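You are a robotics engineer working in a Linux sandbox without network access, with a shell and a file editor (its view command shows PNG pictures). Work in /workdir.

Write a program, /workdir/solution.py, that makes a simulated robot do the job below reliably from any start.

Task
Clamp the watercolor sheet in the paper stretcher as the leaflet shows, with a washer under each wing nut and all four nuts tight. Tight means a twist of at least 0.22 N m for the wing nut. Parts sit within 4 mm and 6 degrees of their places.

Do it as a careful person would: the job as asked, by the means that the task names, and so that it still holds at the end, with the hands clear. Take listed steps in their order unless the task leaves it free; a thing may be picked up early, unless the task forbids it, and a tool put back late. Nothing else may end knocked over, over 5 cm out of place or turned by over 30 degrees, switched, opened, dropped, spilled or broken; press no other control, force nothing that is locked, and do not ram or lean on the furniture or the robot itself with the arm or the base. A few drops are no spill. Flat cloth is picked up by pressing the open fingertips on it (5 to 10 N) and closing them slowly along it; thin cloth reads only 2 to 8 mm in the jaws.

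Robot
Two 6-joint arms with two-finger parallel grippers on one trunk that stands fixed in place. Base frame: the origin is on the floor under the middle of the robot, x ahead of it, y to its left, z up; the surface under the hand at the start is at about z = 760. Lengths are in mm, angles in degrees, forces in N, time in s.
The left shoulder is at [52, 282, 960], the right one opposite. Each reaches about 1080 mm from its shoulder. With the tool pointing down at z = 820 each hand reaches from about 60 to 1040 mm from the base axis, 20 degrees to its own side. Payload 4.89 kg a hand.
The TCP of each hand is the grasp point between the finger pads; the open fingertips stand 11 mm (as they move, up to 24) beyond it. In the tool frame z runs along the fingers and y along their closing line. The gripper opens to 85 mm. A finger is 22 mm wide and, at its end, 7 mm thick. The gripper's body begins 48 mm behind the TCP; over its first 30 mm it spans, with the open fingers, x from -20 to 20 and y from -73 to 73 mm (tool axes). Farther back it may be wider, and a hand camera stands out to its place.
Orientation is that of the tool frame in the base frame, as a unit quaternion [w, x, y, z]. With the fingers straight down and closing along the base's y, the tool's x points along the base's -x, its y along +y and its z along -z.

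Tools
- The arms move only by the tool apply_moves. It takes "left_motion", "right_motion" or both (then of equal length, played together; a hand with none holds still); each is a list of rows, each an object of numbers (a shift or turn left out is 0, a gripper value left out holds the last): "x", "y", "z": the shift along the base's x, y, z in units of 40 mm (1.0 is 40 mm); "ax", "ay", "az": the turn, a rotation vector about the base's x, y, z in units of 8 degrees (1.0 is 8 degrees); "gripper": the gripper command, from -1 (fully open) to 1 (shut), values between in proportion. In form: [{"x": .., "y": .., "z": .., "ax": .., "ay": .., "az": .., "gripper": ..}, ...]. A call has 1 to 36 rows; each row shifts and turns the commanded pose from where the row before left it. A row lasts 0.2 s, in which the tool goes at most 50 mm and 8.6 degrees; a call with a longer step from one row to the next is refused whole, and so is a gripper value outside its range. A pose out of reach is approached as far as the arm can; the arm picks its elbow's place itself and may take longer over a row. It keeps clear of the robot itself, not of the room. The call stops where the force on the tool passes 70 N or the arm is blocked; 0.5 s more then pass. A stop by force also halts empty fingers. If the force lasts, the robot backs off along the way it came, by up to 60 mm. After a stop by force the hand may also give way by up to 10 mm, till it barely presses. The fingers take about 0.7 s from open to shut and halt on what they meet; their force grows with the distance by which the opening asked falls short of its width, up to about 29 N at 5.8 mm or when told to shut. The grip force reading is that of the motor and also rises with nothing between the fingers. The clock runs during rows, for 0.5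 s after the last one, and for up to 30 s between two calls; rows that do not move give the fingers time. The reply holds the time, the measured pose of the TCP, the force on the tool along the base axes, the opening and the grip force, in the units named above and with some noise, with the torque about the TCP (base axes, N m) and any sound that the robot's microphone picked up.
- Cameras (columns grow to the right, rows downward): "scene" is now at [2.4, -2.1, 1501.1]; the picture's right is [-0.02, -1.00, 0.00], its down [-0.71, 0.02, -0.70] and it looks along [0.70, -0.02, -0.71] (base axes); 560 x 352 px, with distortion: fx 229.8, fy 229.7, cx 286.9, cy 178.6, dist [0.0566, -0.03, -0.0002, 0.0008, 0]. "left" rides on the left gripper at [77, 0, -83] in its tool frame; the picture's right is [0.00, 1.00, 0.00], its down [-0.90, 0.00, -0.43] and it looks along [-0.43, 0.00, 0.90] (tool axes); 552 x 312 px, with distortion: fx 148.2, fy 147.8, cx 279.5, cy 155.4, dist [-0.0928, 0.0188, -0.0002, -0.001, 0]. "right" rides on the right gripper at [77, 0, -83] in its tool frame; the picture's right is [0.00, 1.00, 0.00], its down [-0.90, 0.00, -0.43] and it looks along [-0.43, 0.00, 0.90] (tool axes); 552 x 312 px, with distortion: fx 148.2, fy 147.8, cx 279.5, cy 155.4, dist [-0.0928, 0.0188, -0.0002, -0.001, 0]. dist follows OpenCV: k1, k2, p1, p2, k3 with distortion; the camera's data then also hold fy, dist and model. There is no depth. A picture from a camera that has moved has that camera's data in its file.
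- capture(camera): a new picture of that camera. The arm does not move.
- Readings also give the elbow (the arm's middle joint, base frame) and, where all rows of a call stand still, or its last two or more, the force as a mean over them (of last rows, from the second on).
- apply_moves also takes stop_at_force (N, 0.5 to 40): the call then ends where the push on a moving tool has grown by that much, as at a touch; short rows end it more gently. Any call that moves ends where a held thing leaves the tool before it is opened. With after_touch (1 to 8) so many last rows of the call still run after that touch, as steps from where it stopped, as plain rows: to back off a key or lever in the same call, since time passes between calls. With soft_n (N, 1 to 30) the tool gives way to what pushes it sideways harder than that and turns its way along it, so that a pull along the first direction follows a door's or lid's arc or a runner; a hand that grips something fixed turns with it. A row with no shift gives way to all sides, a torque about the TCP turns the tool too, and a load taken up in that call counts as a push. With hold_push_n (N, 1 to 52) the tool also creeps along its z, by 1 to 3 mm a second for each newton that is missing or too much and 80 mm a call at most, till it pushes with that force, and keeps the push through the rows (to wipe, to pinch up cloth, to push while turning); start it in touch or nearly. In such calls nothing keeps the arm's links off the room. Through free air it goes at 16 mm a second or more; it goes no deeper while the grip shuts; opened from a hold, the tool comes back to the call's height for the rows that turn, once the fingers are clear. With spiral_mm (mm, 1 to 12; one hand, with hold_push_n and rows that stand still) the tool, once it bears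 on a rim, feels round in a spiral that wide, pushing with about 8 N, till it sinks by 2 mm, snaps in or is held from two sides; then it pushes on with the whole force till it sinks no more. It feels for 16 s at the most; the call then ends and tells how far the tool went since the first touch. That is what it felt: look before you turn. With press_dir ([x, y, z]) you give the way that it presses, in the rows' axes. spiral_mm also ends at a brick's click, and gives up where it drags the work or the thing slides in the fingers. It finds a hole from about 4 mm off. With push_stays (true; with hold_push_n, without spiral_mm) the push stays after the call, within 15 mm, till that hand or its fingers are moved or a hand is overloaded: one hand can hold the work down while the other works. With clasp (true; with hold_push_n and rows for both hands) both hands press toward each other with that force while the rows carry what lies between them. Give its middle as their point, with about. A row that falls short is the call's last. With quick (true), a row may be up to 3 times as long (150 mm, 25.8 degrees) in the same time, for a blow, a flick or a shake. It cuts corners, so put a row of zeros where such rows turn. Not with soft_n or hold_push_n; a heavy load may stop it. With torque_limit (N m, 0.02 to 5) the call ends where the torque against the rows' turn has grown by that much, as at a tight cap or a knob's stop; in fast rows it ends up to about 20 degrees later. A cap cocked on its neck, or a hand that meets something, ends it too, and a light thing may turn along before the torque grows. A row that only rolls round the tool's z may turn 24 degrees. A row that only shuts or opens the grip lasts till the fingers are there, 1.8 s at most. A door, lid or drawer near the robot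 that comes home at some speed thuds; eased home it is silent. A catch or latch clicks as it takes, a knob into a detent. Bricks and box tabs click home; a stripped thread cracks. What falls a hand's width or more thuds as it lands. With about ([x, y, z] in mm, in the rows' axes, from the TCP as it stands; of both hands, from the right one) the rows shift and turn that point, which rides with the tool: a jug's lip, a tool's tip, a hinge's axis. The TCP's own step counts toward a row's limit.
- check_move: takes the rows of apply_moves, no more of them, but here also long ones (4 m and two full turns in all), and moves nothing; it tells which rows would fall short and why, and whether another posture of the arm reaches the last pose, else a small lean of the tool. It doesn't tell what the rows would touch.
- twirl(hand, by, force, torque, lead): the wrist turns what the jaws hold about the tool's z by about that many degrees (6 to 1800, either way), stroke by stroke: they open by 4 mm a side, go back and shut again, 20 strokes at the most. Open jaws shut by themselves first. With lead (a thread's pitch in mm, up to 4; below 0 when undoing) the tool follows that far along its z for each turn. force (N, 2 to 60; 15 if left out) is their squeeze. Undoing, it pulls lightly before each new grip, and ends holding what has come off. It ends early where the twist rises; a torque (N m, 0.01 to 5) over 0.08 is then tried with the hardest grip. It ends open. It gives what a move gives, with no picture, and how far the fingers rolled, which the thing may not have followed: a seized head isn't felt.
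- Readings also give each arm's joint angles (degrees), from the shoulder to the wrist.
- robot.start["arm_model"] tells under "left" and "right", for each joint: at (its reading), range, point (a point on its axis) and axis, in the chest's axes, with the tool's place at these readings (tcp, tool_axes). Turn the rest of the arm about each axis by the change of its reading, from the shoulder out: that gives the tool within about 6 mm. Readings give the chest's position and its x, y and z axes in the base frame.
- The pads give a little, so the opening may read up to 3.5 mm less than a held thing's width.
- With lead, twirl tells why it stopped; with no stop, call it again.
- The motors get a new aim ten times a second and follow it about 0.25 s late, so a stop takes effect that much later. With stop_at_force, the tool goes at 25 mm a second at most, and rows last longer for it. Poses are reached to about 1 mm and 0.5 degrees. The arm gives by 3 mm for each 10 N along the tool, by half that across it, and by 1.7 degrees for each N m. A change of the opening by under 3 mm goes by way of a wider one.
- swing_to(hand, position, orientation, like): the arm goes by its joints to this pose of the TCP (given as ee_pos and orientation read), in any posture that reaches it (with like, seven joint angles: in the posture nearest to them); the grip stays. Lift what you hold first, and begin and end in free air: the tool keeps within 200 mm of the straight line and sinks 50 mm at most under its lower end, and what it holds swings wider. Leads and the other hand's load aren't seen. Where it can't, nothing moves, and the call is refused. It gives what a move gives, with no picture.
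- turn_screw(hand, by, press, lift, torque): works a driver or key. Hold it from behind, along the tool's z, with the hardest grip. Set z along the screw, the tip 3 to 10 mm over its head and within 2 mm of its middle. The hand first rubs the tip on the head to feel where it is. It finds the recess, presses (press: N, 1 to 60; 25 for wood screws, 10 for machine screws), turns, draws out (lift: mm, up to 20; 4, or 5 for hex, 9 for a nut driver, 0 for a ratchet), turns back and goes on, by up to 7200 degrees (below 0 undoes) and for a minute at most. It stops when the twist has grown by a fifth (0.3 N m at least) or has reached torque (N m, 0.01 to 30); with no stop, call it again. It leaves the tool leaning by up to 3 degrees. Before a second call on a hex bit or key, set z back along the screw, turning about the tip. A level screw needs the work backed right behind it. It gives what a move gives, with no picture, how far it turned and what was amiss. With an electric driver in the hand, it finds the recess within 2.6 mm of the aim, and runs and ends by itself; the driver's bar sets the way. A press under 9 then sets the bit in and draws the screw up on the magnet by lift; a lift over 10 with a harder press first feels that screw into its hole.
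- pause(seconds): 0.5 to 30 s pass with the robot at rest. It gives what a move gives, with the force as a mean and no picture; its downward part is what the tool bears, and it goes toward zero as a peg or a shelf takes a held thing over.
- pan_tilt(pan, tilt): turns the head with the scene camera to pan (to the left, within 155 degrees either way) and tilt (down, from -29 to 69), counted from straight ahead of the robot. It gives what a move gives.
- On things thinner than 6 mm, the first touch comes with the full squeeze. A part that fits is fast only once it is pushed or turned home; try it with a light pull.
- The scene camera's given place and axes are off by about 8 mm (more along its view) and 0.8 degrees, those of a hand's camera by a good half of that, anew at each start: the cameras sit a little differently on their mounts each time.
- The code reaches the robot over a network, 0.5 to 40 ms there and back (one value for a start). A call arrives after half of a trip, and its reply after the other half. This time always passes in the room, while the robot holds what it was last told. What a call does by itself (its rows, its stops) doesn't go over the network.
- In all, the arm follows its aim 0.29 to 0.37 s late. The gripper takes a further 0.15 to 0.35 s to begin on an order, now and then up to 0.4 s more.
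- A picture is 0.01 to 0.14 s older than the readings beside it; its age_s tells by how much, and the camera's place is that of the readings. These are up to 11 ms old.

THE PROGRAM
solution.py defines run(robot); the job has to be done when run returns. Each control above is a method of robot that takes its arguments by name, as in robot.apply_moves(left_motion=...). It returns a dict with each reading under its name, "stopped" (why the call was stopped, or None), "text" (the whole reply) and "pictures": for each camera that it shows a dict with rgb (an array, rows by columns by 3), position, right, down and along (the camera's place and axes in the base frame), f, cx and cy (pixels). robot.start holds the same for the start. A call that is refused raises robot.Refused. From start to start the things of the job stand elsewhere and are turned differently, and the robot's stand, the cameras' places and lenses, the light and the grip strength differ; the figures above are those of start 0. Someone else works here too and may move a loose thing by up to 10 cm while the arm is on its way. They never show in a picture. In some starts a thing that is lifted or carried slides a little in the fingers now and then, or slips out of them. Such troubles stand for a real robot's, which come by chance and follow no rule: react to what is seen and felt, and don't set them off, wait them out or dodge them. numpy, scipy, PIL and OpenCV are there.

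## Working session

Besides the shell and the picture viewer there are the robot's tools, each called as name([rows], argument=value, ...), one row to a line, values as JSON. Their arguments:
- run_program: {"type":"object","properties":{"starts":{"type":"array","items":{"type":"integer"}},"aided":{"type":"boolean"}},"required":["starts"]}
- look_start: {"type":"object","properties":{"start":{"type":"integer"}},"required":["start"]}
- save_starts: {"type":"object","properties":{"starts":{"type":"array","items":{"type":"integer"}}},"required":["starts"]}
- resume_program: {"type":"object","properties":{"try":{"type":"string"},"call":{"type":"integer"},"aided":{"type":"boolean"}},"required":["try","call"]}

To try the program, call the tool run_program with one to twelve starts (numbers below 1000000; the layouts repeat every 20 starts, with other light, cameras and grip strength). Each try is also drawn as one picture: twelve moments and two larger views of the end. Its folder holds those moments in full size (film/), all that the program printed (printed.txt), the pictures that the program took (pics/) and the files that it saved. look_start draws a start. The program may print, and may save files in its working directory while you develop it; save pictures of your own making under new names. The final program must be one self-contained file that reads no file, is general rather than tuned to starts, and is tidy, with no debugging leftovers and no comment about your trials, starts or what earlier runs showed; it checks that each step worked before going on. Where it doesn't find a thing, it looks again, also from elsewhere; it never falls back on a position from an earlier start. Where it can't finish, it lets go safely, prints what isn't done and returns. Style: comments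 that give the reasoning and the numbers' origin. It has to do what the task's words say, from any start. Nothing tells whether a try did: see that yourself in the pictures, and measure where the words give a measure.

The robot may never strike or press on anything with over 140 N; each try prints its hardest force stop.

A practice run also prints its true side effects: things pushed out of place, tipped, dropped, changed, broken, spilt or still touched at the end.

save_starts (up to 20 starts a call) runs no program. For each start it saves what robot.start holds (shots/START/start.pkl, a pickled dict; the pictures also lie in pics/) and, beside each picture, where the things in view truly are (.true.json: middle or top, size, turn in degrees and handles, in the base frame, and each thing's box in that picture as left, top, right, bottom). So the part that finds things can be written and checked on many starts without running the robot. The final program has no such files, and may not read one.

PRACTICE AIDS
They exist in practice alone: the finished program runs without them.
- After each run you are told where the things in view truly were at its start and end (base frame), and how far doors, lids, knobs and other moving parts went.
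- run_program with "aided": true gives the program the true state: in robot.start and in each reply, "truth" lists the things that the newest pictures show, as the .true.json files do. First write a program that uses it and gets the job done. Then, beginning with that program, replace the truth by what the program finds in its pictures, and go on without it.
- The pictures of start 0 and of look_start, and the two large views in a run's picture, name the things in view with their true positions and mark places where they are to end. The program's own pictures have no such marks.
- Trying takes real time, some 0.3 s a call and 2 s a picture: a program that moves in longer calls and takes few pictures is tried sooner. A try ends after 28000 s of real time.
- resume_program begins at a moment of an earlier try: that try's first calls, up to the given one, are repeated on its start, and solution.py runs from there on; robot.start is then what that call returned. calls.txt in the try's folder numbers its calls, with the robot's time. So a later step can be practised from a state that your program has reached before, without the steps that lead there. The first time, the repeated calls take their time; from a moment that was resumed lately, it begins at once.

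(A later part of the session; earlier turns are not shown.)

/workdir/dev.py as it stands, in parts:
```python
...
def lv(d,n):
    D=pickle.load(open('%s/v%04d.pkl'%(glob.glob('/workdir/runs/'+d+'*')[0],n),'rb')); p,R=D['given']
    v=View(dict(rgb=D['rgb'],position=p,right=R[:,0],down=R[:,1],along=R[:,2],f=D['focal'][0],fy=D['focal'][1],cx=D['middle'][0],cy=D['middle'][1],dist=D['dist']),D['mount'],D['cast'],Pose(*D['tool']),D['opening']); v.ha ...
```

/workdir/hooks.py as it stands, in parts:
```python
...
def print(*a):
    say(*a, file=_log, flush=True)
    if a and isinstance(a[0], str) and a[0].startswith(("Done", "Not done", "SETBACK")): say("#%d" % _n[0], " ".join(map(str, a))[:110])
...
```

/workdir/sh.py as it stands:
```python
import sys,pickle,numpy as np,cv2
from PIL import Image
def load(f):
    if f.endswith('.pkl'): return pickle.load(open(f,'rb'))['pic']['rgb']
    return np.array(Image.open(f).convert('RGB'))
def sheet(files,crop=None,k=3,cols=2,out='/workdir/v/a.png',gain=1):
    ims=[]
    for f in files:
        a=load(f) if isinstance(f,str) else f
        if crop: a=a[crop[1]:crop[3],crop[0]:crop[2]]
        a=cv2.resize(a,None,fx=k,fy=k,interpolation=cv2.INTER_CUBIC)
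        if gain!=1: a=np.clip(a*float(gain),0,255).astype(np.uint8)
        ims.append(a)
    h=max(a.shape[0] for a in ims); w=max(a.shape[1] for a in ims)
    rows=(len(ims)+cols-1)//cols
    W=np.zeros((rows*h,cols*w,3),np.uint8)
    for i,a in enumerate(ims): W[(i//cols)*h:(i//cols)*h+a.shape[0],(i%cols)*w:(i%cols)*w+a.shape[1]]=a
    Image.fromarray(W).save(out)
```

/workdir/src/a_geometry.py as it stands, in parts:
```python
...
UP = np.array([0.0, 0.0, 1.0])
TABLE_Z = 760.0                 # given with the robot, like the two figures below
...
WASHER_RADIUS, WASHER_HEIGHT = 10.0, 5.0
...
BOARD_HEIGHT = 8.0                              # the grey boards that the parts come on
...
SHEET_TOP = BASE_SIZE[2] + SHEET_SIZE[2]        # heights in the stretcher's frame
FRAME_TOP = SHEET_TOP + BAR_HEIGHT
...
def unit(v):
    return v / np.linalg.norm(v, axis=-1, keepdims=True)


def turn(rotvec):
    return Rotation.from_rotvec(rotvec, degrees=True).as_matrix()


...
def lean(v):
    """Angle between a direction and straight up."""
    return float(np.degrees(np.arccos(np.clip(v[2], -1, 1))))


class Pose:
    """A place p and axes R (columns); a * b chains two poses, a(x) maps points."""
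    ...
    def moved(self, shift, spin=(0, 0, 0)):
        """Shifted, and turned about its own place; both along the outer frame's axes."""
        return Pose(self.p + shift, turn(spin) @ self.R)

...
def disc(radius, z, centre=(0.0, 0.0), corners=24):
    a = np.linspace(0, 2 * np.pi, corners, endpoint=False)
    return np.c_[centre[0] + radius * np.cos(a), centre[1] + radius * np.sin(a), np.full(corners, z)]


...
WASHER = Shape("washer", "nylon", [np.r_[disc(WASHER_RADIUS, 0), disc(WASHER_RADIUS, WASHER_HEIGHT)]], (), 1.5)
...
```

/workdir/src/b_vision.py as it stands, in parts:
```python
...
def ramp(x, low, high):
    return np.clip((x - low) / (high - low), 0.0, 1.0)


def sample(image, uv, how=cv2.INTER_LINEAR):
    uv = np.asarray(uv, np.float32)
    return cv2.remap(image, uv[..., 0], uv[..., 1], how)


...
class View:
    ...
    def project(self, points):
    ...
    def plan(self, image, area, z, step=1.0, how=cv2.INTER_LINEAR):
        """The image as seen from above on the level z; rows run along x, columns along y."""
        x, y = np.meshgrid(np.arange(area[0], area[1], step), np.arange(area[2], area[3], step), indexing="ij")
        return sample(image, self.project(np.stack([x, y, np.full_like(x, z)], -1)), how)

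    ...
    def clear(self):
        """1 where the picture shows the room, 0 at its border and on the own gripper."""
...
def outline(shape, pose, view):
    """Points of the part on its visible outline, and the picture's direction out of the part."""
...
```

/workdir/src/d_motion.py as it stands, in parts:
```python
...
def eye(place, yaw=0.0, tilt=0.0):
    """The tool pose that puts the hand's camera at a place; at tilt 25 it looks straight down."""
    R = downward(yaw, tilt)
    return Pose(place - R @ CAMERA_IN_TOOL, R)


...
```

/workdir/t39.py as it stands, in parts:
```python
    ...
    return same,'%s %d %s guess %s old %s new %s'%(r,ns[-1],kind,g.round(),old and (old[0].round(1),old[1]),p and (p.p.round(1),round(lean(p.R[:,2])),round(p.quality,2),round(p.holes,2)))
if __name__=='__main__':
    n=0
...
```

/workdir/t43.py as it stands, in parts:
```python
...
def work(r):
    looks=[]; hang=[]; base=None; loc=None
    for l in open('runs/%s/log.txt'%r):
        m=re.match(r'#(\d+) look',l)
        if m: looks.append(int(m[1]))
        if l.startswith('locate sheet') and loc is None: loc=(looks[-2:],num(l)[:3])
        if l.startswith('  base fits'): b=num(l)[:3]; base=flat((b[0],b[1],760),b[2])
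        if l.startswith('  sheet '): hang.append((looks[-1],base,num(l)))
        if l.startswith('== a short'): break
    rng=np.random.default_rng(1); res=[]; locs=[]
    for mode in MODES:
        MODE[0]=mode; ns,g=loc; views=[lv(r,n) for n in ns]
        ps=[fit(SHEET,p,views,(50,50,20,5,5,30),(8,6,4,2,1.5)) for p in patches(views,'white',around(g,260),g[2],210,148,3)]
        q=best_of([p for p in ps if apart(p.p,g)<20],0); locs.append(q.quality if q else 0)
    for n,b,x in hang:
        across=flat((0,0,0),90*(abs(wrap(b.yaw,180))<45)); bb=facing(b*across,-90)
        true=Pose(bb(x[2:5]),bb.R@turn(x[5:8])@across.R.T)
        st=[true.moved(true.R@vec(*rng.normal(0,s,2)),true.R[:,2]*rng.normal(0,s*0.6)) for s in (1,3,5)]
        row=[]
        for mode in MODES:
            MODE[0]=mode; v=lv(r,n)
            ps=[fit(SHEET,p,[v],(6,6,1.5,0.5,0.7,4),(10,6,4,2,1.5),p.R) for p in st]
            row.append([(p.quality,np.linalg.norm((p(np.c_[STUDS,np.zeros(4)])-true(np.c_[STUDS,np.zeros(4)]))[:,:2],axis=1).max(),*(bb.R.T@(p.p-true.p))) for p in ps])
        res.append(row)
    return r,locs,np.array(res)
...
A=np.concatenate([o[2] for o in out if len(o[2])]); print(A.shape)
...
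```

run_program(starts=[221,222,225,228,230,232,235,239], aided=true)

```text
start 221: the program ran to its end; ended at 483 s after 339 calls; force stops 0; side effects: none; picture: runs/025_start221/film.png
truly, at the start (base frame, mm): paper stretcher middle [755.0, 50.0, 784.0], turned -90.0 degrees; watercolor sheet middle [766.0, 354.0, 785.0], turned -93.0 degrees; short lap bar middle [611.0, -127.0, 777.0], turned -88.0 degrees; long lap bar middle [752.0, -219.0, 783.0], turned -93.0 degrees; short lap bar middle [691.0, -176.0, 783.0], turned -93.0 degrees; long lap bar middle [809.0, -222.0, 783.0], turned -93.0 degrees; nylon washer middle [649.0, 450.0, 777.0], turned -93.0 degrees; nylon washer middle [647.0, 390.0, 777.0], turned -93.0 degrees; nylon washer middle [644.0, 330.0, 777.0], turned -93.0 degrees; nylon washer middle [641.0, 270.0, 777.0], turned -93.0 degrees; wing nut middle [629.0, -230.0, 778.0], turned -168.0 degrees; wing nut middle [608.0, -430.0, 770.0], turned 136.0 degrees; wing nut middle [659.0, -414.0, 770.0], turned -33.0 degrees; wing nut middle [736.0, -368.0, 778.0], turned 97.0 degrees; stretcher bar board middle [722.0, -233.0, 768.0], turned -93.0 degrees; paper rest board middle [730.0, 356.0, 772.0], turned -93.0 degrees
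truly, at the end (base frame, mm): paper stretcher middle [755.0, 50.0, 784.0], turned -90.0 degrees; watercolor sheet middle [755.0, 50.0, 781.0], turned -90.0 degrees; short lap bar middle [755.0, -43.0, 788.0], turned 0.0 degrees; long lap bar middle [817.0, 51.0, 788.0], turned -90.0 degrees; short lap bar middle [755.0, 143.0, 788.0], turned -180.0 degrees; long lap bar middle [693.0, 50.0, 788.0], turned -90.0 degrees; nylon washer middle [776.0, 92.0, 784.0], turned 87.0 degrees; nylon washer middle [696.0, 229.0, 777.0], turned 46.0 degrees; nylon washer middle [702.0, 295.0, 770.0], turned 55.0 degrees; nylon washer middle [668.0, 263.0, 770.0], turned -111.0 degrees; wing nut middle [629.0, -230.0, 778.0], turned -168.0 degrees; wing nut middle [608.0, -430.0, 770.0], turned 136.0 degrees; wing nut middle [659.0, -414.0, 770.0], turned -33.0 degrees; wing nut middle [736.0, -368.0, 778.0], turned 97.0 degrees; stretcher bar board middle [722.0, -233.0, 768.0], turned -93.0 degrees; empty half pan middle [945.0, -435.0, 767.0], turned -108.0 degrees
truly, parts that move: watercolour set lid turns from 0 (shut) to 184 (open) degrees: -0 at the start, -0 to -0 on the way, -0 at the end
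#337 Done: the sheet is clamped and all four wing nuts are tight.

start 222: the program ran to its end; ended at 464 s after 328 calls; force stops 0; side effects: none; picture: runs/025_start222/film.png
truly, at the start (base frame, mm): paper stretcher middle [698.0, 114.0, 784.0], turned -91.0 degrees; watercolor sheet middle [714.0, 400.0, 785.0], turned -90.0 degrees; short lap bar middle [565.0, -192.0, 780.0], turned 75.0 degrees; long lap bar middle [708.0, -185.0, 783.0], turned -90.0 degrees; short lap bar middle [645.0, -145.0, 783.0], turned -90.0 degrees; long lap bar middle [780.0, -305.0, 778.0], turned -88.0 degrees; nylon washer middle [593.0, 490.0, 777.0], turned -90.0 degrees; nylon washer middle [593.0, 430.0, 777.0], turned -90.0 degrees; nylon washer middle [593.0, 370.0, 777.0], turned -90.0 degrees; nylon washer middle [593.0, 310.0, 777.0], turned -90.0 degrees; wing nut middle [660.0, -279.0, 778.0], turned -173.0 degrees; wing nut middle [556.0, -385.0, 770.0], turned 23.0 degrees; wing nut middle [594.0, -31.0, 770.0], turned -180.0 degrees; wing nut middle [570.0, -351.0, 770.0], turned 177.0 degrees; paper rest board middle [678.0, 400.0, 772.0], turned -90.0 degrees; stretcher bar board middle [678.0, -200.0, 768.0], turned -90.0 degrees
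truly, at the end (base frame, mm): paper stretcher middle [697.0, 114.0, 784.0], turned -91.0 degrees; watercolor sheet middle [697.0, 113.0, 781.0], turned -91.0 degrees; short lap bar middle [697.0, 21.0, 788.0], turned -1.0 degrees; long lap bar middle [635.0, 115.0, 788.0], turned -91.0 degrees; short lap bar middle [699.0, 207.0, 788.0], turned 179.0 degrees; long lap bar middle [759.0, 114.0, 788.0], turned -91.0 degrees; nylon washer middle [569.0, 480.0, 770.0], turned 129.0 degrees; nylon washer middle [731.0, 242.0, 762.0], turned -124.0 degrees; nylon washer middle [713.0, 45.0, 784.0], turned -42.0 degrees; nylon washer middle [593.0, 310.0, 777.0], turned -90.0 degrees; wing nut middle [660.0, -279.0, 778.0], turned -173.0 degrees; wing nut middle [556.0, -385.0, 770.0], turned 23.0 degrees; wing nut middle [594.0, -31.0, 770.0], turned -180.0 degrees; wing nut middle [570.0, -351.0, 770.0], turned 177.0 degrees; paper rest board middle [678.0, 400.0, 772.0], turned -90.0 degrees; stretcher bar board middle [678.0, -200.0, 768.0], turned -90.0 degrees
truly, parts that move: watercolour set lid turns from 0 (shut) to 184 (open) degrees: -0 at the start, -0 to -0 on the way, -0 at the end
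on.py", line 1829, in <lambda>
    yield "scatter", lambda attempt: _scatter(self, attempt), ()
                                     ~~~~~~~~^^^^^^^^^^^^^^^
  File "solution.py", line 1799, in _scatter
    peg = self.seen[WASHER][0]
          ~~~~~~~~~~~~~~~~~^^^
IndexError: list index out of range

start 225: the program ran to its end; ended at 519 s after 357 calls; force stops 0; side effects: none; picture: runs/025_start225/film.png
truly, at the start (base frame, mm): paper stretcher middle [699.0, 87.0, 784.0], turned -91.0 degrees; watercolor sheet middle [715.0, 394.0, 785.0], turned -92.0 degrees; short lap bar middle [549.0, -112.0, 772.0], turned -93.0 degrees; long lap bar middle [708.0, -185.0, 783.0], turned -90.0 degrees; short lap bar middle [652.0, -241.0, 781.0], turned -75.0 degrees; long lap bar middle [765.0, -185.0, 783.0], turned -90.0 degrees; nylon washer middle [596.0, 488.0, 777.0], turned -92.0 degrees; nylon washer middle [594.0, 428.0, 777.0], turned -92.0 degrees; nylon washer middle [593.0, 368.0, 777.0], turned -92.0 degrees; nylon washer middle [591.0, 308.0, 777.0], turned -92.0 degrees; wing nut middle [692.0, -391.0, 770.0], turned 149.0 degrees; wing nut middle [572.0, 49.0, 770.0], turned -64.0 degrees; wing nut middle [578.0, -387.0, 770.0], turned 9.0 degrees; wing nut middle [742.0, -336.0, 778.0], turned 32.0 degrees; stretcher bar board middle [678.0, -200.0, 768.0], turned -90.0 degrees; paper rest board middle [679.0, 395.0, 772.0], turned -92.0 degrees
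truly, at the end (base frame, mm): paper stretcher middle [697.0, 86.0, 784.0], turned -91.0 degrees; watercolor sheet middle [698.0, 87.0, 781.0], turned -91.0 degrees; short lap bar middle [700.0, 178.0, 788.0], turned 179.0 degrees; long lap bar middle [759.0, 84.0, 788.0], turned -91.0 degrees; short lap bar middle [695.0, -7.0, 788.0], turned -1.0 degrees; long lap bar middle [636.0, 87.0, 788.0], turned -91.0 degrees; nylon washer middle [699.0, 275.0, 770.0], turned -113.0 degrees; nylon washer middle [679.0, 19.0, 784.0], turned 133.0 degrees; nylon washer middle [581.0, 346.0, 770.0], turned -96.0 degrees; nylon washer middle [590.0, 294.0, 777.0], turned 163.0 degrees; wing nut middle [692.0, -391.0, 770.0], turned 149.0 degrees; wing nut middle [572.0, 49.0, 770.0], turned -64.0 degrees; wing nut middle [578.0, -387.0, 770.0], turned 9.0 degrees; wing nut middle [742.0, -336.0, 778.0], turned 32.0 degrees; stretcher bar board middle [678.0, -200.0, 768.0], turned -90.0 degrees; paper rest board middle [678.0, 397.0, 772.0], turned -92.0 degrees
truly, parts that move: watercolour set lid turns from 0 (shut) to 184 (open) degrees: -0 at the start, -0 to -0 on the way, -0 at the end
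#355 Done: the sheet is clamped and all four wing nuts are tight.

start 228: the program ran to its end; ended at 586 s after 405 calls; force stops 0; side effects: none; picture: runs/025_start228/film.png
truly, at the start (base frame, mm): paper stretcher middle [675.0, -33.0, 784.0], turned -86.0 degrees; watercolor sheet middle [714.0, 250.0, 785.0], turned -90.0 degrees; short lap bar middle [627.0, -312.0, 783.0], turned 53.0 degrees; long lap bar middle [708.0, -335.0, 783.0], turned -90.0 degrees; short lap bar middle [605.0, -558.0, 767.0], turned -53.0 degrees; long lap bar middle [765.0, -335.0, 783.0], turned -90.0 degrees; nylon washer middle [593.0, 340.0, 777.0], turned -90.0 degrees; nylon washer middle [593.0, 280.0, 777.0], turned -90.0 degrees; nylon washer middle [593.0, 220.0, 777.0], turned -90.0 degrees; nylon washer middle [593.0, 160.0, 777.0], turned -90.0 degrees; wing nut middle [769.0, -463.0, 778.0], turned -6.0 degrees; wing nut middle [691.0, -488.0, 778.0], turned -106.0 degrees; wing nut middle [603.0, -441.0, 778.0], turned -96.0 degrees; wing nut middle [668.0, -192.0, 770.0], turned 15.0 degrees; paper rest board middle [678.0, 250.0, 772.0], turned -90.0 degrees; stretcher bar board middle [678.0, -350.0, 768.0], turned -90.0 degrees
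truly, at the end (base frame, mm): paper stretcher middle [675.0, -34.0, 784.0], turned -86.0 degrees; watercolor sheet middle [676.0, -32.0, 781.0], turned -86.0 degrees; short lap bar middle [681.0, -125.0, 788.0], turned 4.0 degrees; long lap bar middle [614.0, -37.0, 788.0], turned -86.0 degrees; short lap bar middle [670.0, 59.0, 788.0], turned 4.0 degrees; long lap bar middle [737.0, -29.0, 788.0], turned -86.0 degrees; nylon washer middle [756.0, 121.0, 770.0], turned -172.0 degrees; nylon washer middle [535.0, 190.0, 762.0], turned 38.0 degrees; nylon washer middle [681.0, -5.0, 784.0], turned -79.0 degrees; nylon washer middle [711.0, -89.0, 784.0], turned -98.0 degrees; wing nut middle [769.0, -463.0, 778.0], turned -6.0 degrees; wing nut middle [691.0, -488.0, 778.0], turned -106.0 degrees; wing nut middle [603.0, -441.0, 778.0], turned -96.0 degrees; wing nut middle [668.0, -192.0, 770.0], turned 15.0 degrees; stretcher bar board middle [678.0, -350.0, 768.0], turned -90.0 degrees; paper rest board middle [678.0, 251.0, 772.0], turned -90.0 degrees
truly, parts that move: watercolour set lid turns from 0 (shut) to 184 (open) degrees: -0 at the start, -0 to -0 on the way, -0 at the end
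#238 SETBACK the long bar is not in its place
#403 Done: the sheet is clamped and all four wing nuts are tight.

start 230: the program ran to its end; ended at 495 s after 348 calls; force stops 0; side effects: none; picture: runs/025_start230/film.png
truly, at the start (base frame, mm): paper stretcher middle [612.0, 62.0, 784.0], turned -179.0 degrees; watercolor sheet middle [674.0, 395.0, 785.0], turned -90.0 degrees; short lap bar middle [532.0, -140.0, 783.0], turned -87.0 degrees; long lap bar middle [647.0, -205.0, 781.0], turned 87.0 degrees; short lap bar middle [589.0, -137.0, 783.0], turned -87.0 degrees; long lap bar middle [711.0, -172.0, 783.0], turned -87.0 degrees; nylon washer middle [554.0, 486.0, 777.0], turned -90.0 degrees; nylon washer middle [553.0, 426.0, 777.0], turned -90.0 degrees; nylon washer middle [553.0, 366.0, 777.0], turned -90.0 degrees; nylon washer middle [553.0, 306.0, 777.0], turned -90.0 degrees; wing nut middle [549.0, -386.0, 770.0], turned 35.0 degrees; wing nut middle [524.0, -311.0, 778.0], turned -133.0 degrees; wing nut middle [708.0, -324.0, 778.0], turned -69.0 degrees; wing nut middle [601.0, -397.0, 770.0], turned -38.0 degrees; stretcher bar board middle [625.0, -191.0, 768.0], turned -87.0 degrees; paper rest board middle [638.0, 395.0, 772.0], turned -90.0 degrees
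truly, at the end (base frame, mm): paper stretcher middle [611.0, 62.0, 784.0], turned -179.0 degrees; watercolor sheet middle [611.0, 62.0, 781.0], turned -179.0 degrees; short lap bar middle [518.0, 61.0, 788.0], turned -89.0 degrees; long lap bar middle [612.0, 0.0, 788.0], turned 1.0 degrees; short lap bar middle [704.0, 64.0, 788.0], turned -89.0 degrees; long lap bar middle [610.0, 124.0, 788.0], turned 1.0 degrees; nylon washer middle [571.0, 215.0, 762.0], turned -24.0 degrees; nylon washer middle [566.0, 174.0, 762.0], turned 126.0 degrees; nylon washer middle [525.0, 352.0, 770.0], turned -160.0 degrees; nylon washer middle [562.0, 83.0, 784.0], turned 104.0 degrees; wing nut middle [549.0, -386.0, 770.0], turned 35.0 degrees; wing nut middle [524.0, -311.0, 778.0], turned -133.0 degrees; wing nut middle [708.0, -324.0, 778.0], turned -69.0 degrees; wing nut middle [601.0, -397.0, 770.0], turned -38.0 degrees; stretcher bar board middle [625.0, -191.0, 768.0], turned -87.0 degrees; empty half pan middle [845.0, -385.0, 767.0], turned -108.0 degrees
truly, parts that move: watercolour set lid turns from 0 (shut) to 184 (open) degrees: -0 at the start, -0 to -0 on the way, -0 at the end
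#346 Done: the sheet is clamped and all four wing nuts are tight.

start 232: the program ran to its end; ended at 573 s after 398 calls; force stops 0; side effects: none; picture: runs/025_start232/film.png
truly, at the start (base frame, mm): paper stretcher middle [755.0, 50.0, 784.0], turned -90.0 degrees; watercolor sheet middle [764.0, 350.0, 785.0], turned -90.0 degrees; short lap bar middle [638.0, -195.0, 783.0], turned -90.0 degrees; long lap bar middle [758.0, -235.0, 783.0], turned -90.0 degrees; short lap bar middle [695.0, -195.0, 783.0], turned -90.0 degrees; long lap bar middle [815.0, -235.0, 783.0], turned -90.0 degrees; nylon washer middle [643.0, 440.0, 777.0], turned -90.0 degrees; nylon washer middle [643.0, 380.0, 777.0], turned -90.0 degrees; nylon washer middle [643.0, 320.0, 777.0], turned -90.0 degrees; nylon washer middle [643.0, 260.0, 777.0], turned -90.0 degrees; wing nut middle [685.0, -308.0, 778.0], turned 108.0 degrees; wing nut middle [587.0, -205.0, 770.0], turned -48.0 degrees; wing nut middle [589.0, -52.0, 770.0], turned 76.0 degrees; wing nut middle [672.0, -386.0, 778.0], turned -89.0 degrees; paper rest board middle [728.0, 350.0, 772.0], turned -90.0 degrees; stretcher bar board middle [728.0, -250.0, 768.0], turned -90.0 degrees
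truly, at the end (base frame, mm): paper stretcher middle [755.0, 47.0, 784.0], turned -90.0 degrees; watercolor sheet middle [755.0, 48.0, 781.0], turned -91.0 degrees; short lap bar middle [756.0, 140.0, 788.0], turned 180.0 degrees; long lap bar middle [816.0, 47.0, 788.0], turned -90.0 degrees; short lap bar middle [754.0, -46.0, 788.0], turned 180.0 degrees; long lap bar middle [694.0, 49.0, 788.0], turned -90.0 degrees; nylon washer middle [626.0, 394.0, 770.0], turned 49.0 degrees; nylon washer middle [728.0, -11.0, 784.0], turned 52.0 degrees; nylon washer middle [722.0, 214.0, 770.0], turned 98.0 degrees; nylon washer middle [755.0, 117.0, 784.0], turned -180.0 degrees; wing nut middle [685.0, -308.0, 778.0], turned 108.0 degrees; wing nut middle [587.0, -205.0, 770.0], turned -48.0 degrees; wing nut middle [589.0, -52.0, 770.0], turned 76.0 degrees; wing nut middle [672.0, -386.0, 778.0], turned -89.0 degrees; stretcher bar board middle [728.0, -250.0, 768.0], turned -90.0 degrees; empty half pan middle [945.0, -435.0, 767.0], turned -108.0 degrees
truly, parts that move: watercolour set lid turns from 0 (shut) to 184 (open) degrees: -0 at the start, -0 to -0 on the way, -0 at the end
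#165 SETBACK the long bar has slipped out of the fingers
#186 SETBACK the long bar has slipped out of the fingers
#396 Done: the sheet is clamped and all four wing nuts are tight.

start 235: the program ran to its end; ended at 541 s after 375 calls; force stops 0; side effects: none; picture: runs/025_start235/film.png
truly, at the start (base frame, mm): paper stretcher middle [560.0, 41.0, 784.0], turned 176.0 degrees; watercolor sheet middle [614.0, 300.0, 785.0], turned -90.0 degrees; short lap bar middle [488.0, -245.0, 783.0], turned -90.0 degrees; long lap bar middle [608.0, -285.0, 783.0], turned -90.0 degrees; short lap bar middle [545.0, -245.0, 783.0], turned -90.0 degrees; long lap bar middle [676.0, -267.0, 783.0], turned 79.0 degrees; nylon washer middle [493.0, 390.0, 777.0], turned -90.0 degrees; nylon washer middle [493.0, 330.0, 777.0], turned -90.0 degrees; nylon washer middle [493.0, 270.0, 777.0], turned -90.0 degrees; nylon washer middle [493.0, 210.0, 777.0], turned -90.0 degrees; wing nut middle [623.0, -422.0, 778.0], turned 162.0 degrees; wing nut middle [450.0, -252.0, 770.0], turned 101.0 degrees; wing nut middle [483.0, -484.0, 770.0], turned 15.0 degrees; wing nut middle [475.0, -531.0, 770.0], turned 3.0 degrees; paper rest board middle [578.0, 300.0, 772.0], turned -90.0 degrees; stretcher bar board middle [578.0, -300.0, 768.0], turned -90.0 degrees
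truly, at the end (base frame, mm): paper stretcher middle [559.0, 37.0, 784.0], turned 178.0 degrees; watercolor sheet middle [558.0, 37.0, 781.0], turned 177.0 degrees; short lap bar middle [651.0, 33.0, 788.0], turned -93.0 degrees; long lap bar middle [561.0, 99.0, 788.0], turned 178.0 degrees; short lap bar middle [466.0, 41.0, 788.0], turned -93.0 degrees; long lap bar middle [556.0, -25.0, 788.0], turned -2.0 degrees; nylon washer middle [606.0, 134.0, 762.0], turned 0.0 degrees; nylon washer middle [505.0, 5.0, 790.0], turned -170.0 degrees; nylon washer middle [456.0, 272.0, 768.0], turned -30.0 degrees; nylon washer middle [615.0, 179.0, 770.0], turned -98.0 degrees; wing nut middle [623.0, -422.0, 778.0], turned 162.0 degrees; wing nut middle [450.0, -252.0, 770.0], turned 101.0 degrees; wing nut middle [483.0, -484.0, 770.0], turned 15.0 degrees; wing nut middle [475.0, -531.0, 770.0], turned 3.0 degrees; stretcher bar board middle [578.0, -300.0, 768.0], turned -90.0 degrees; paper rest board middle [578.0, 303.0, 772.0], turned -91.0 degrees
truly, parts that move: watercolour set lid turns from 0 (shut) to 184 (open) degrees: -0 at the start, -0 to -0 on the way, -0 at the end
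#373 Done: the sheet is clamped and all four wing nuts are tight.

start 239: the program ran to its end; ended at 543 s after 387 calls; force stops 0; side effects: stretcher washer2 on the floor; picture: runs/025_start239/film.png
truly, at the start (base frame, mm): paper stretcher middle [653.0, -57.0, 784.0], turned -90.0 degrees; watercolor sheet middle [666.0, 257.0, 785.0], turned -91.0 degrees; short lap bar middle [540.0, -348.0, 783.0], turned 85.0 degrees; long lap bar middle [658.0, -335.0, 783.0], turned -90.0 degrees; short lap bar middle [595.0, -295.0, 783.0], turned -90.0 degrees; long lap bar middle [741.0, -438.0, 779.0], turned 106.0 degrees; nylon washer middle [547.0, 348.0, 777.0], turned -91.0 degrees; nylon washer middle [546.0, 288.0, 777.0], turned -91.0 degrees; nylon washer middle [545.0, 228.0, 777.0], turned -91.0 degrees; nylon washer middle [544.0, 168.0, 777.0], turned -91.0 degrees; wing nut middle [488.0, -247.0, 770.0], turned 43.0 degrees; wing nut middle [622.0, -574.0, 770.0], turned -52.0 degrees; wing nut middle [503.0, -95.0, 770.0], turned -8.0 degrees; wing nut middle [538.0, -473.0, 778.0], turned -6.0 degrees; stretcher bar board middle [628.0, -350.0, 768.0], turned -90.0 degrees; paper rest board middle [630.0, 257.0, 772.0], turned -91.0 degrees
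truly, at the end (base frame, mm): paper stretcher middle [650.0, -58.0, 784.0], turned -91.0 degrees; watercolor sheet middle [649.0, -59.0, 781.0], turned -91.0 degrees; short lap bar middle [648.0, -151.0, 788.0], turned -1.0 degrees; long lap bar middle [588.0, -56.0, 788.0], turned -91.0 degrees; short lap bar middle [651.0, 34.0, 788.0], turned 179.0 degrees; long lap bar middle [711.0, -60.0, 788.0], turned 89.0 degrees; nylon washer middle [552.0, 337.0, 774.0], turned 98.0 degrees; nylon washer middle [641.0, 104.0, 762.0], turned -13.0 degrees; nylon washer middle [629.0, -17.0, 784.0], turned 93.0 degrees; wing nut middle [488.0, -247.0, 770.0], turned 43.0 degrees; wing nut middle [622.0, -574.0, 770.0], turned -52.0 degrees; wing nut middle [503.0, -95.0, 770.0], turned -8.0 degrees; wing nut middle [538.0, -473.0, 778.0], turned -6.0 degrees; stretcher bar board middle [628.0, -350.0, 768.0], turned -90.0 degrees; empty half pan middle [845.0, -535.0, 767.0], turned -108.0 degrees; paper rest board middle [631.0, 257.0, 772.0], turned -91.0 degrees
truly, parts that move: watercolour set lid turns from 0 (shut) to 184 (open) degrees: -0 at the start, -0 to -0 on the way, -0 at the end
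#385 Done: the sheet is clamped and all four wing nuts are tight.
```

```bash
cd /workdir && cat > wdata.py <<'E'
from dev import *
import re
def strays(pat='025'):
    out=[]
    for d in sorted(glob.glob('runs/%s*'%pat)):
        r=os.path.basename(d)
        for l in open(d+'/log.txt'):
            if l.startswith('STRAY'):
                ns,g,t=eval(l[6:]); out.append((r,ns,np.array(g),t))
    return out
E
python3 - <<'E'
from wdata import *
ims=[]
for i,(r,ns,g,t) in enumerate(strays()):
    row=[]
    for n in ns:
        v=lv(r,n); uv=v.project(np.array(t['centre'])).round().astype(int); im=cv2.copyMakeBorder(np.clip(v.rgb*1.3,0,255).astype('u1'),60,60,60,60,0)[uv[1]+38:uv[1]+82,uv[0]+38:uv[0]+82]
        row.append(cv2.resize(im,None,fx=2.5,fy=2.5,interpolation=cv2.INTER_CUBIC))
    im=np.hstack(row+[np.zeros((110,6,3),'u1')]); cv2.putText(im,'%d z%d t%d'%(i,t['centre'][2],t['tilt']),(2,12),0,0.45,(0,255,0),1); ims.append(im)
sheet(ims,k=1,cols=4)
E
```

```text
(no output)
```

View /workdir/v/a.png

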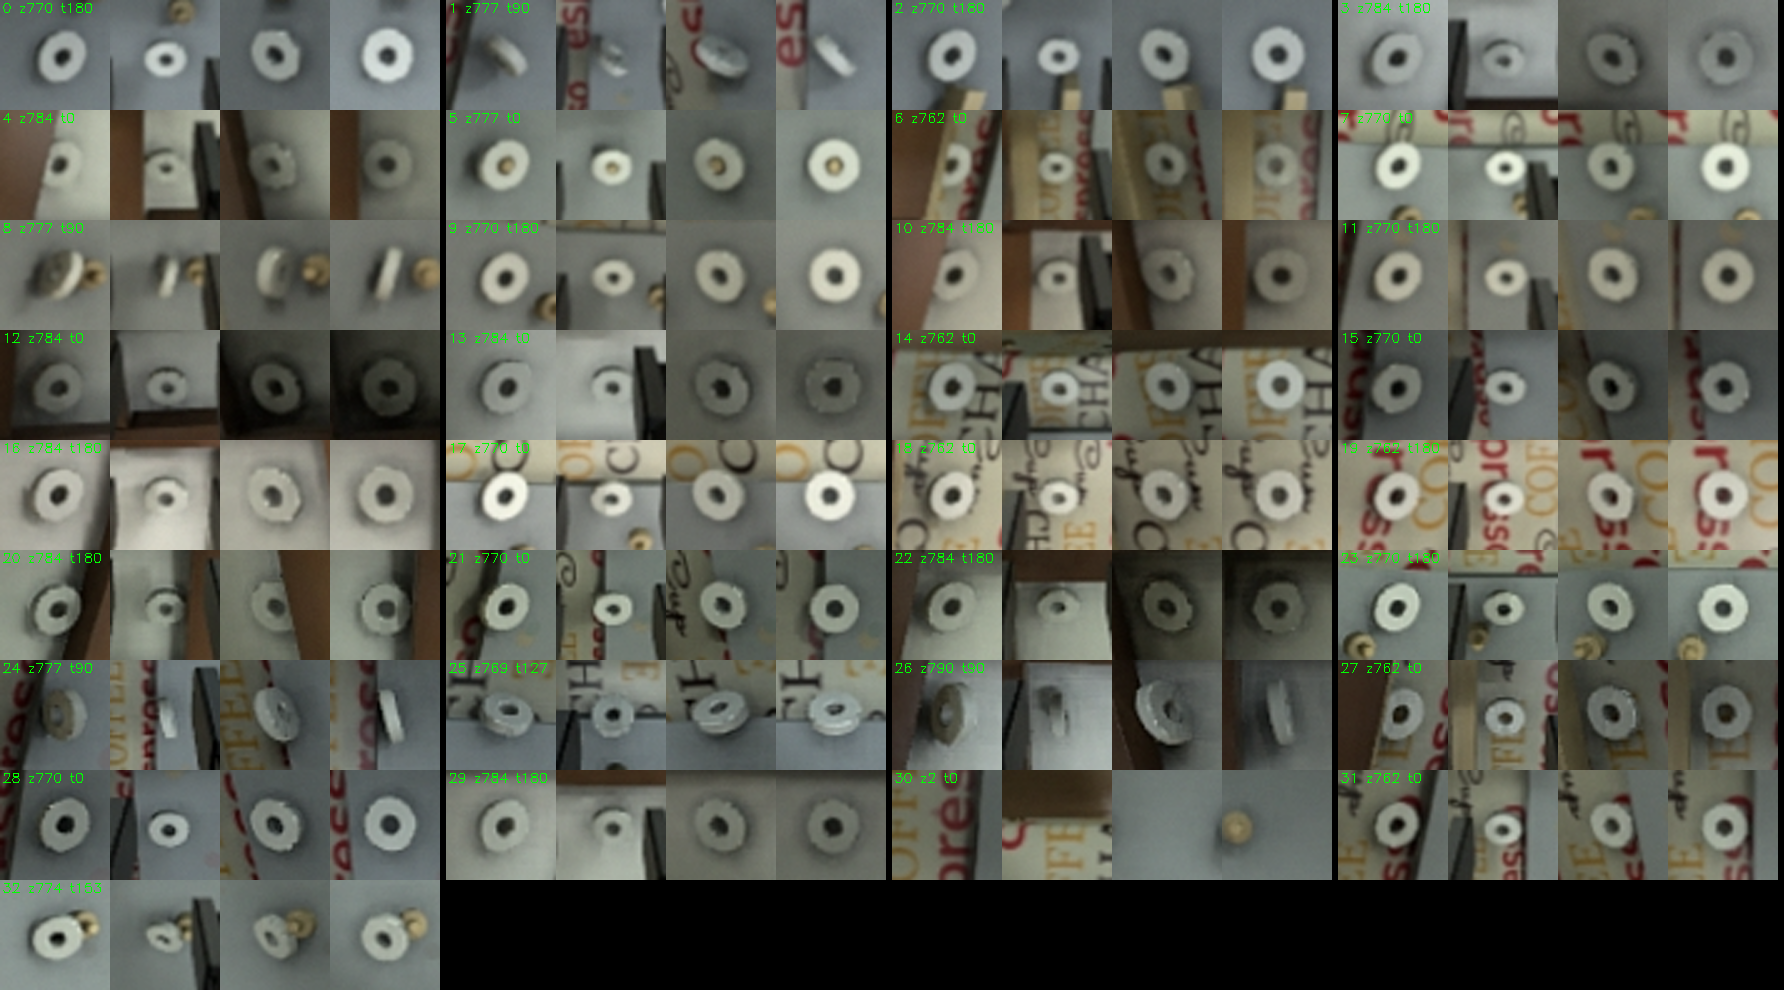

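```bash
cd /workdir && cat > wfind.py <<'E'
from wdata import *
LEVELS = TABLE_Z + np.array([0.0, BOARD_HEIGHT, SHEET_TOP, FRAME_TOP])
def logs(view):
    if "logs" not in view.cache:
        rgb = np.log(cv2.GaussianBlur(view.rgb, (0, 0), 0.5) + 3)
        red, yellow = rgb[..., 0] - rgb[..., 1] - view.cast[0], rgb[..., 1] - rgb[..., 2] - view.cast[1]
        view.cache["logs"] = np.dstack([rgb[..., 1], red, yellow]).astype(np.float32)
    return view.cache["logs"]

def terms(pose, views, shifts, width):
    out = []
    for view in views:
        L = logs(view)
        move = (view.project(pose.p + shifts) - view.project(pose.p))[:, None]
        points, normals, _ = outline(WASHER, pose, view)
        uv = view.project(points[::2]) + move; normals = normals[::2] * width
        d = sample(L, uv + normals) - sample(L, uv - normals)
        edge = ramp(np.linalg.norm(d, axis=2), 0.03, 0.18).mean(1)
        sight = pose.R.T @ unit(view.camera.p - pose.p)
        top = WASHER_HEIGHT * (sight[2] > 0)
        ring = sample(L, view.project(pose(disc(7.0, top, corners=12))) + move)
        hole = sample(L, view.project(pose(UP * top)[None]) + move)[:, 0, 0]
        band = disc(WASHER_RADIUS, WASHER_HEIGHT / 2, corners=16)
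        wts = np.maximum(band[:, :2] @ sight[:2] / 10 - 0.3, 0)
        side = sample(L, view.project(pose(band)) + move)
        tint = lambda s: ramp(np.hypot(s[..., 1] + 0.02, s[..., 2] + 0.05), 0.08, 0.25)
        face = ramp(abs(sight[2]), 0.25, 0.55)
        rough = np.abs(ring[..., 0] - np.median(ring[..., 0], 1, keepdims=True)).mean(1)
        dark = np.quantile(ring[..., 0], 0.25, axis=1) - hole
        seen = sample(view.clear, view.project(pose.p)[None] + move, cv2.INTER_NEAREST)[:, 0]
        out.append([edge, tint(ring).mean(1), rough, dark, (tint(side) * wts).sum(1) / (wts.sum() + 1e-6), np.full(len(shifts), face), np.full(len(shifts), abs(sight[2])), seen])
    return np.array(out)      # views, terms, shifts

def score(T):
    edge, tint, rough, dark, sidetint, face, cos, seen = np.swapaxes(T, 0, 1)
    s = edge * (1 - face * ramp(rough, 0.04, 0.2) * 0.7) * (1 - 0.8 * (face * tint + (1 - face) * sidetint)) * (0.75 + face * (0.6 * ramp(dark, 0.0, 0.3) - 0.35))
    return (s * seen).sum(0) / np.maximum(seen.sum(0), 2)

def search(views, near, score=score):
    grid = np.mgrid[-24:25:2, -24:25:2].reshape(2, -1).T
    shifts = np.array([(*xy, z - TABLE_Z - 15) for z in LEVELS for xy in grid], float)
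    found = []
    for tilt, yaws in ((0, [0]), (25, range(0, 360, 45)), (48, range(0, 360, 30)), (70, range(0, 360, 20)), (90, range(0, 180, 20))):
        for yaw in yaws:
            R = turn(UP * yaw) @ turn((0, tilt, 0))
            pose = Pose((*near[:2], TABLE_Z + 15 + WASHER_RADIUS * np.sin(np.radians(tilt))), R).moved(-R[:, 2] * (1, 1, 0) * 2.5)
            s = score(terms(pose, views, shifts, 1.5))
            found.append((s.max(), pose.moved(shifts[s.argmax()])))
    found.sort(key=lambda f: -f[0])
    fine = np.mgrid[-1:2, -1:2, -1:2].reshape(3, -1).T * 0.7
    best = []
    for s, pose in found[:5]:
        for spin in (10, 10, 5):
            tries = []
            for w in np.r_[np.zeros((1, 3)), np.eye(3)[:2], -np.eye(3)[:2]] * spin:
                p = pose * Pose(UP * 2.5, turn(w)) * Pose(-UP * 2.5)
                sc = score(terms(p, views, fine, 1.2)); tries.append((sc.max(), p.moved(fine[sc.argmax()])))
            s, pose = max(tries, key=lambda f: f[0])
        best.append((s, pose))
    return max(best, key=lambda f: f[0])
if __name__=='__main__':
    ims=[]
    for i,(r,ns,g,t) in enumerate(strays()):
        V=[lv(r,n) for n in ns]; t0=time.time(); s,p=search(V,g); dt=time.time()-t0
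        tl=min(t['tilt'],180-t['tilt']); c=p(UP*2.5)
        away=g+np.array([(45,0,0),(0,50,0),(0,-50,0),(-45,0,0)][i%4])*1.2; s2,p2=search(V,away)
        print(i,'z%d t%d'%(t['centre'][2],tl),'score %.2f'%s,'err',(c-t['centre']).round(1),'lean %.0f'%lean(p.R[:,2]),'| other %.2f %.0f z%.0f'%(s2,lean(p2.R[:,2]),p2.p[2]),'%.1fs'%dt,flush=True)
E
python3 wfind.py
```

```text
0 z770 t0 score 0.99 err [-0.2  1.   1.9] lean 5 | other 0.41 48 z776 4.2s
1 z777 t90 score 0.57 err [-0.5 -2.3 -6. ] lean 72 | other 0.99 15 z768 3.3s
2 z770 t0 score 1.00 err [-0.7  0.5  2.6] lean 5 | other 0.68 95 z779 3.2s
3 z784 t0 score 0.74 err [ 0.5  0.3 -1.4] lean 0 | other 0.44 90 z790 3.2s
4 z784 t0 score 0.48 err [-0.8  0.8 -1.4] lean 20 | other 0.56 58 z788 4.8s
5 z777 t0 score 1.00 err [-0.4  0.7  0.8] lean 28 | other 0.34 71 z778 3.4s
6 z762 t0 score 0.81 err [-1.2  0.3  2.6] lean 20 | other 0.60 70 z770 3.5s
7 z770 t0 score 1.00 err [-0.9  0.4  1.9] lean 10 | other 0.46 85 z776 5.0s
8 z777 t90 score 0.57 err [ 0.7 -1.6 -7. ] lean 90 | other 0.36 55 z792 4.4s
9 z770 t0 score 1.00 err [0.2 0.4 1.2] lean 11 | other 1.00 14 z774 3.6s
10 z784 t0 score 0.67 err [-0.4  1.9  2.6] lean 22 | other 0.53 61 z768 3.9s
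11 z770 t0 score 1.00 err [-0.2  1.   1.9] lean 0 | other 0.44 105 z778 4.7s
12 z784 t0 score 0.72 err [-0.8  1.3 -0.7] lean 5 | other 0.44 49 z802 4.3s
13 z784 t0 score 0.76 err [ 0.1  1.  -1.4] lean 10 | other 0.52 70 z806 3.2s
14 z762 t0 score 0.98 err [-0.2  1.4  1.9] lean 14 | other 0.59 85 z772 3.7s
15 z770 t0 score 0.99 err [ 0.5 -0.   1.9] lean 11 | other 0.38 65 z770 3.2s
16 z784 t0 score 0.74 err [ 0.   0.3 -1.4] lean 0 | other 0.38 80 z777 3.4s
17 z770 t0 score 0.97 err [-0.4  0.2  1.9] lean 11 | other 0.57 100 z776 3.4s
18 z762 t0 score 0.97 err [-0.5  0.2  3.1] lean 14 | other 0.36 38 z789 4.7s
19 z762 t0 score 0.99 err [-0.1  0.3  1.9] lean 18 | other 0.49 65 z777 3.7s
20 z784 t0 score 0.55 err [ 0.1 -1.8  0.7] lean 5 | other 0.55 48 z767 3.4s
21 z770 t0 score 1.00 err [0.7 0.9 1.9] lean 10 | other 0.52 50 z767 4.8s
22 z784 t0 score 0.67 err [-0.2 -0.2 -1.4] lean 21 | other 0.40 80 z805 3.9s
23 z770 t0 score 0.96 err [0.5 0.  1.2] lean 21 | other 0.45 75 z803 4.9s
24 z777 t90 score 0.57 err [-0.9  0.4  1. ] lean 95 | other 0.56 48 z775 5.5s
25 z769 t53 score 0.86 err [-0.7  0.9  0.6] lean 50 | other 0.97 7 z774 3.5s
26 z790 t90 score 0.49 err [-18.9  34.   14.1] lean 95 | other 0.46 75 z778 4.4s
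27 z762 t0 score 0.92 err [-1.   0.7  2.4] lean 14 | other 0.44 90 z777 4.4s
28 z770 t0 score 0.99 err [-0.7  1.5  3.1] lean 10 | other 0.52 60 z778 4.7s
29 z784 t0 score 0.73 err [-0.3  0.3 -1.4] lean 5 | other 0.49 63 z778 5.2s
30 z2 t0 score 0.36 err [ -5.3 -11.9 768.3] lean 85 | other 0.38 90 z771 4.5s
31 z762 t0 score 0.99 err [-0.7  0.3  1.2] lean 18 | other 0.42 95 z771 4.0s
32 z774 t27 score 0.98 err [0.2 0.2 1.9] lean 25 | other 0.32 50 z768 3.8s
```

```bash
cd /workdir && cat > wdiff.py <<'E'
from wfind import *
def change(before, now, area, z, step):
    plans = [v.plan(logs(v), area, z, step) for v in (before, now)]
    seen = np.minimum(*(v.plan(v.clear.astype(np.float32), area, z, step) for v in (before, now)))
    drift = cv2.blur((plans[1] - plans[0]) * seen[..., None], (31, 31)) / (cv2.blur(seen, (31, 31))[..., None] + 1e-3)
    k = np.ones((3, 3), np.uint8)
    d = np.maximum(plans[1] - drift - cv2.dilate(plans[0], k), cv2.erode(plans[0], k) - plans[1] + drift)
    return np.linalg.norm(np.maximum(d, 0), axis=2) * cv2.erode(seen, k), seen
def watches(r):
    looks=[]; out=[]
    for l in open('runs/%s/log.txt'%r):
        m=re.match(r'#(\d+) look',l)
        if m: looks.append(int(m[1]))
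        if l.startswith(('REF','WATCH')): out.append(looks[-3:])
    return out
if __name__=='__main__':
    ims=[]
    for r in sorted({s[0] for s in strays()})[::2]+['025_start235']:
        W=watches(r); A=[lv(r,n) for n in W[0]]; Bv=[lv(r,n) for n in W[-1]]
        o=A[2].camera.p+(50,-60,0); area=(o[0]-200,o[0]+180,o[1]-520,o[1]+260)
        row=[]
        for a,b in zip(A,Bv):
            c,seen=change(a,b,area,775,1.5); im=np.dstack([np.clip(c*1200,0,255)]*3)+np.dstack([seen*0,seen*0,(1-seen)*60]); im=np.clip(im,0,255).astype('u1').copy()
            for rr,ns,g,t in strays():
                if rr==r: cv2.circle(im,(int((t['centre'][1]-area[2])/1.5),int((t['centre'][0]-area[0])/1.5)),16,(0,255,0),1)
            ims.append(im)
    sheet(ims,k=1,cols=3)
E
python3 wdiff.py
```

```text
(no output)
```

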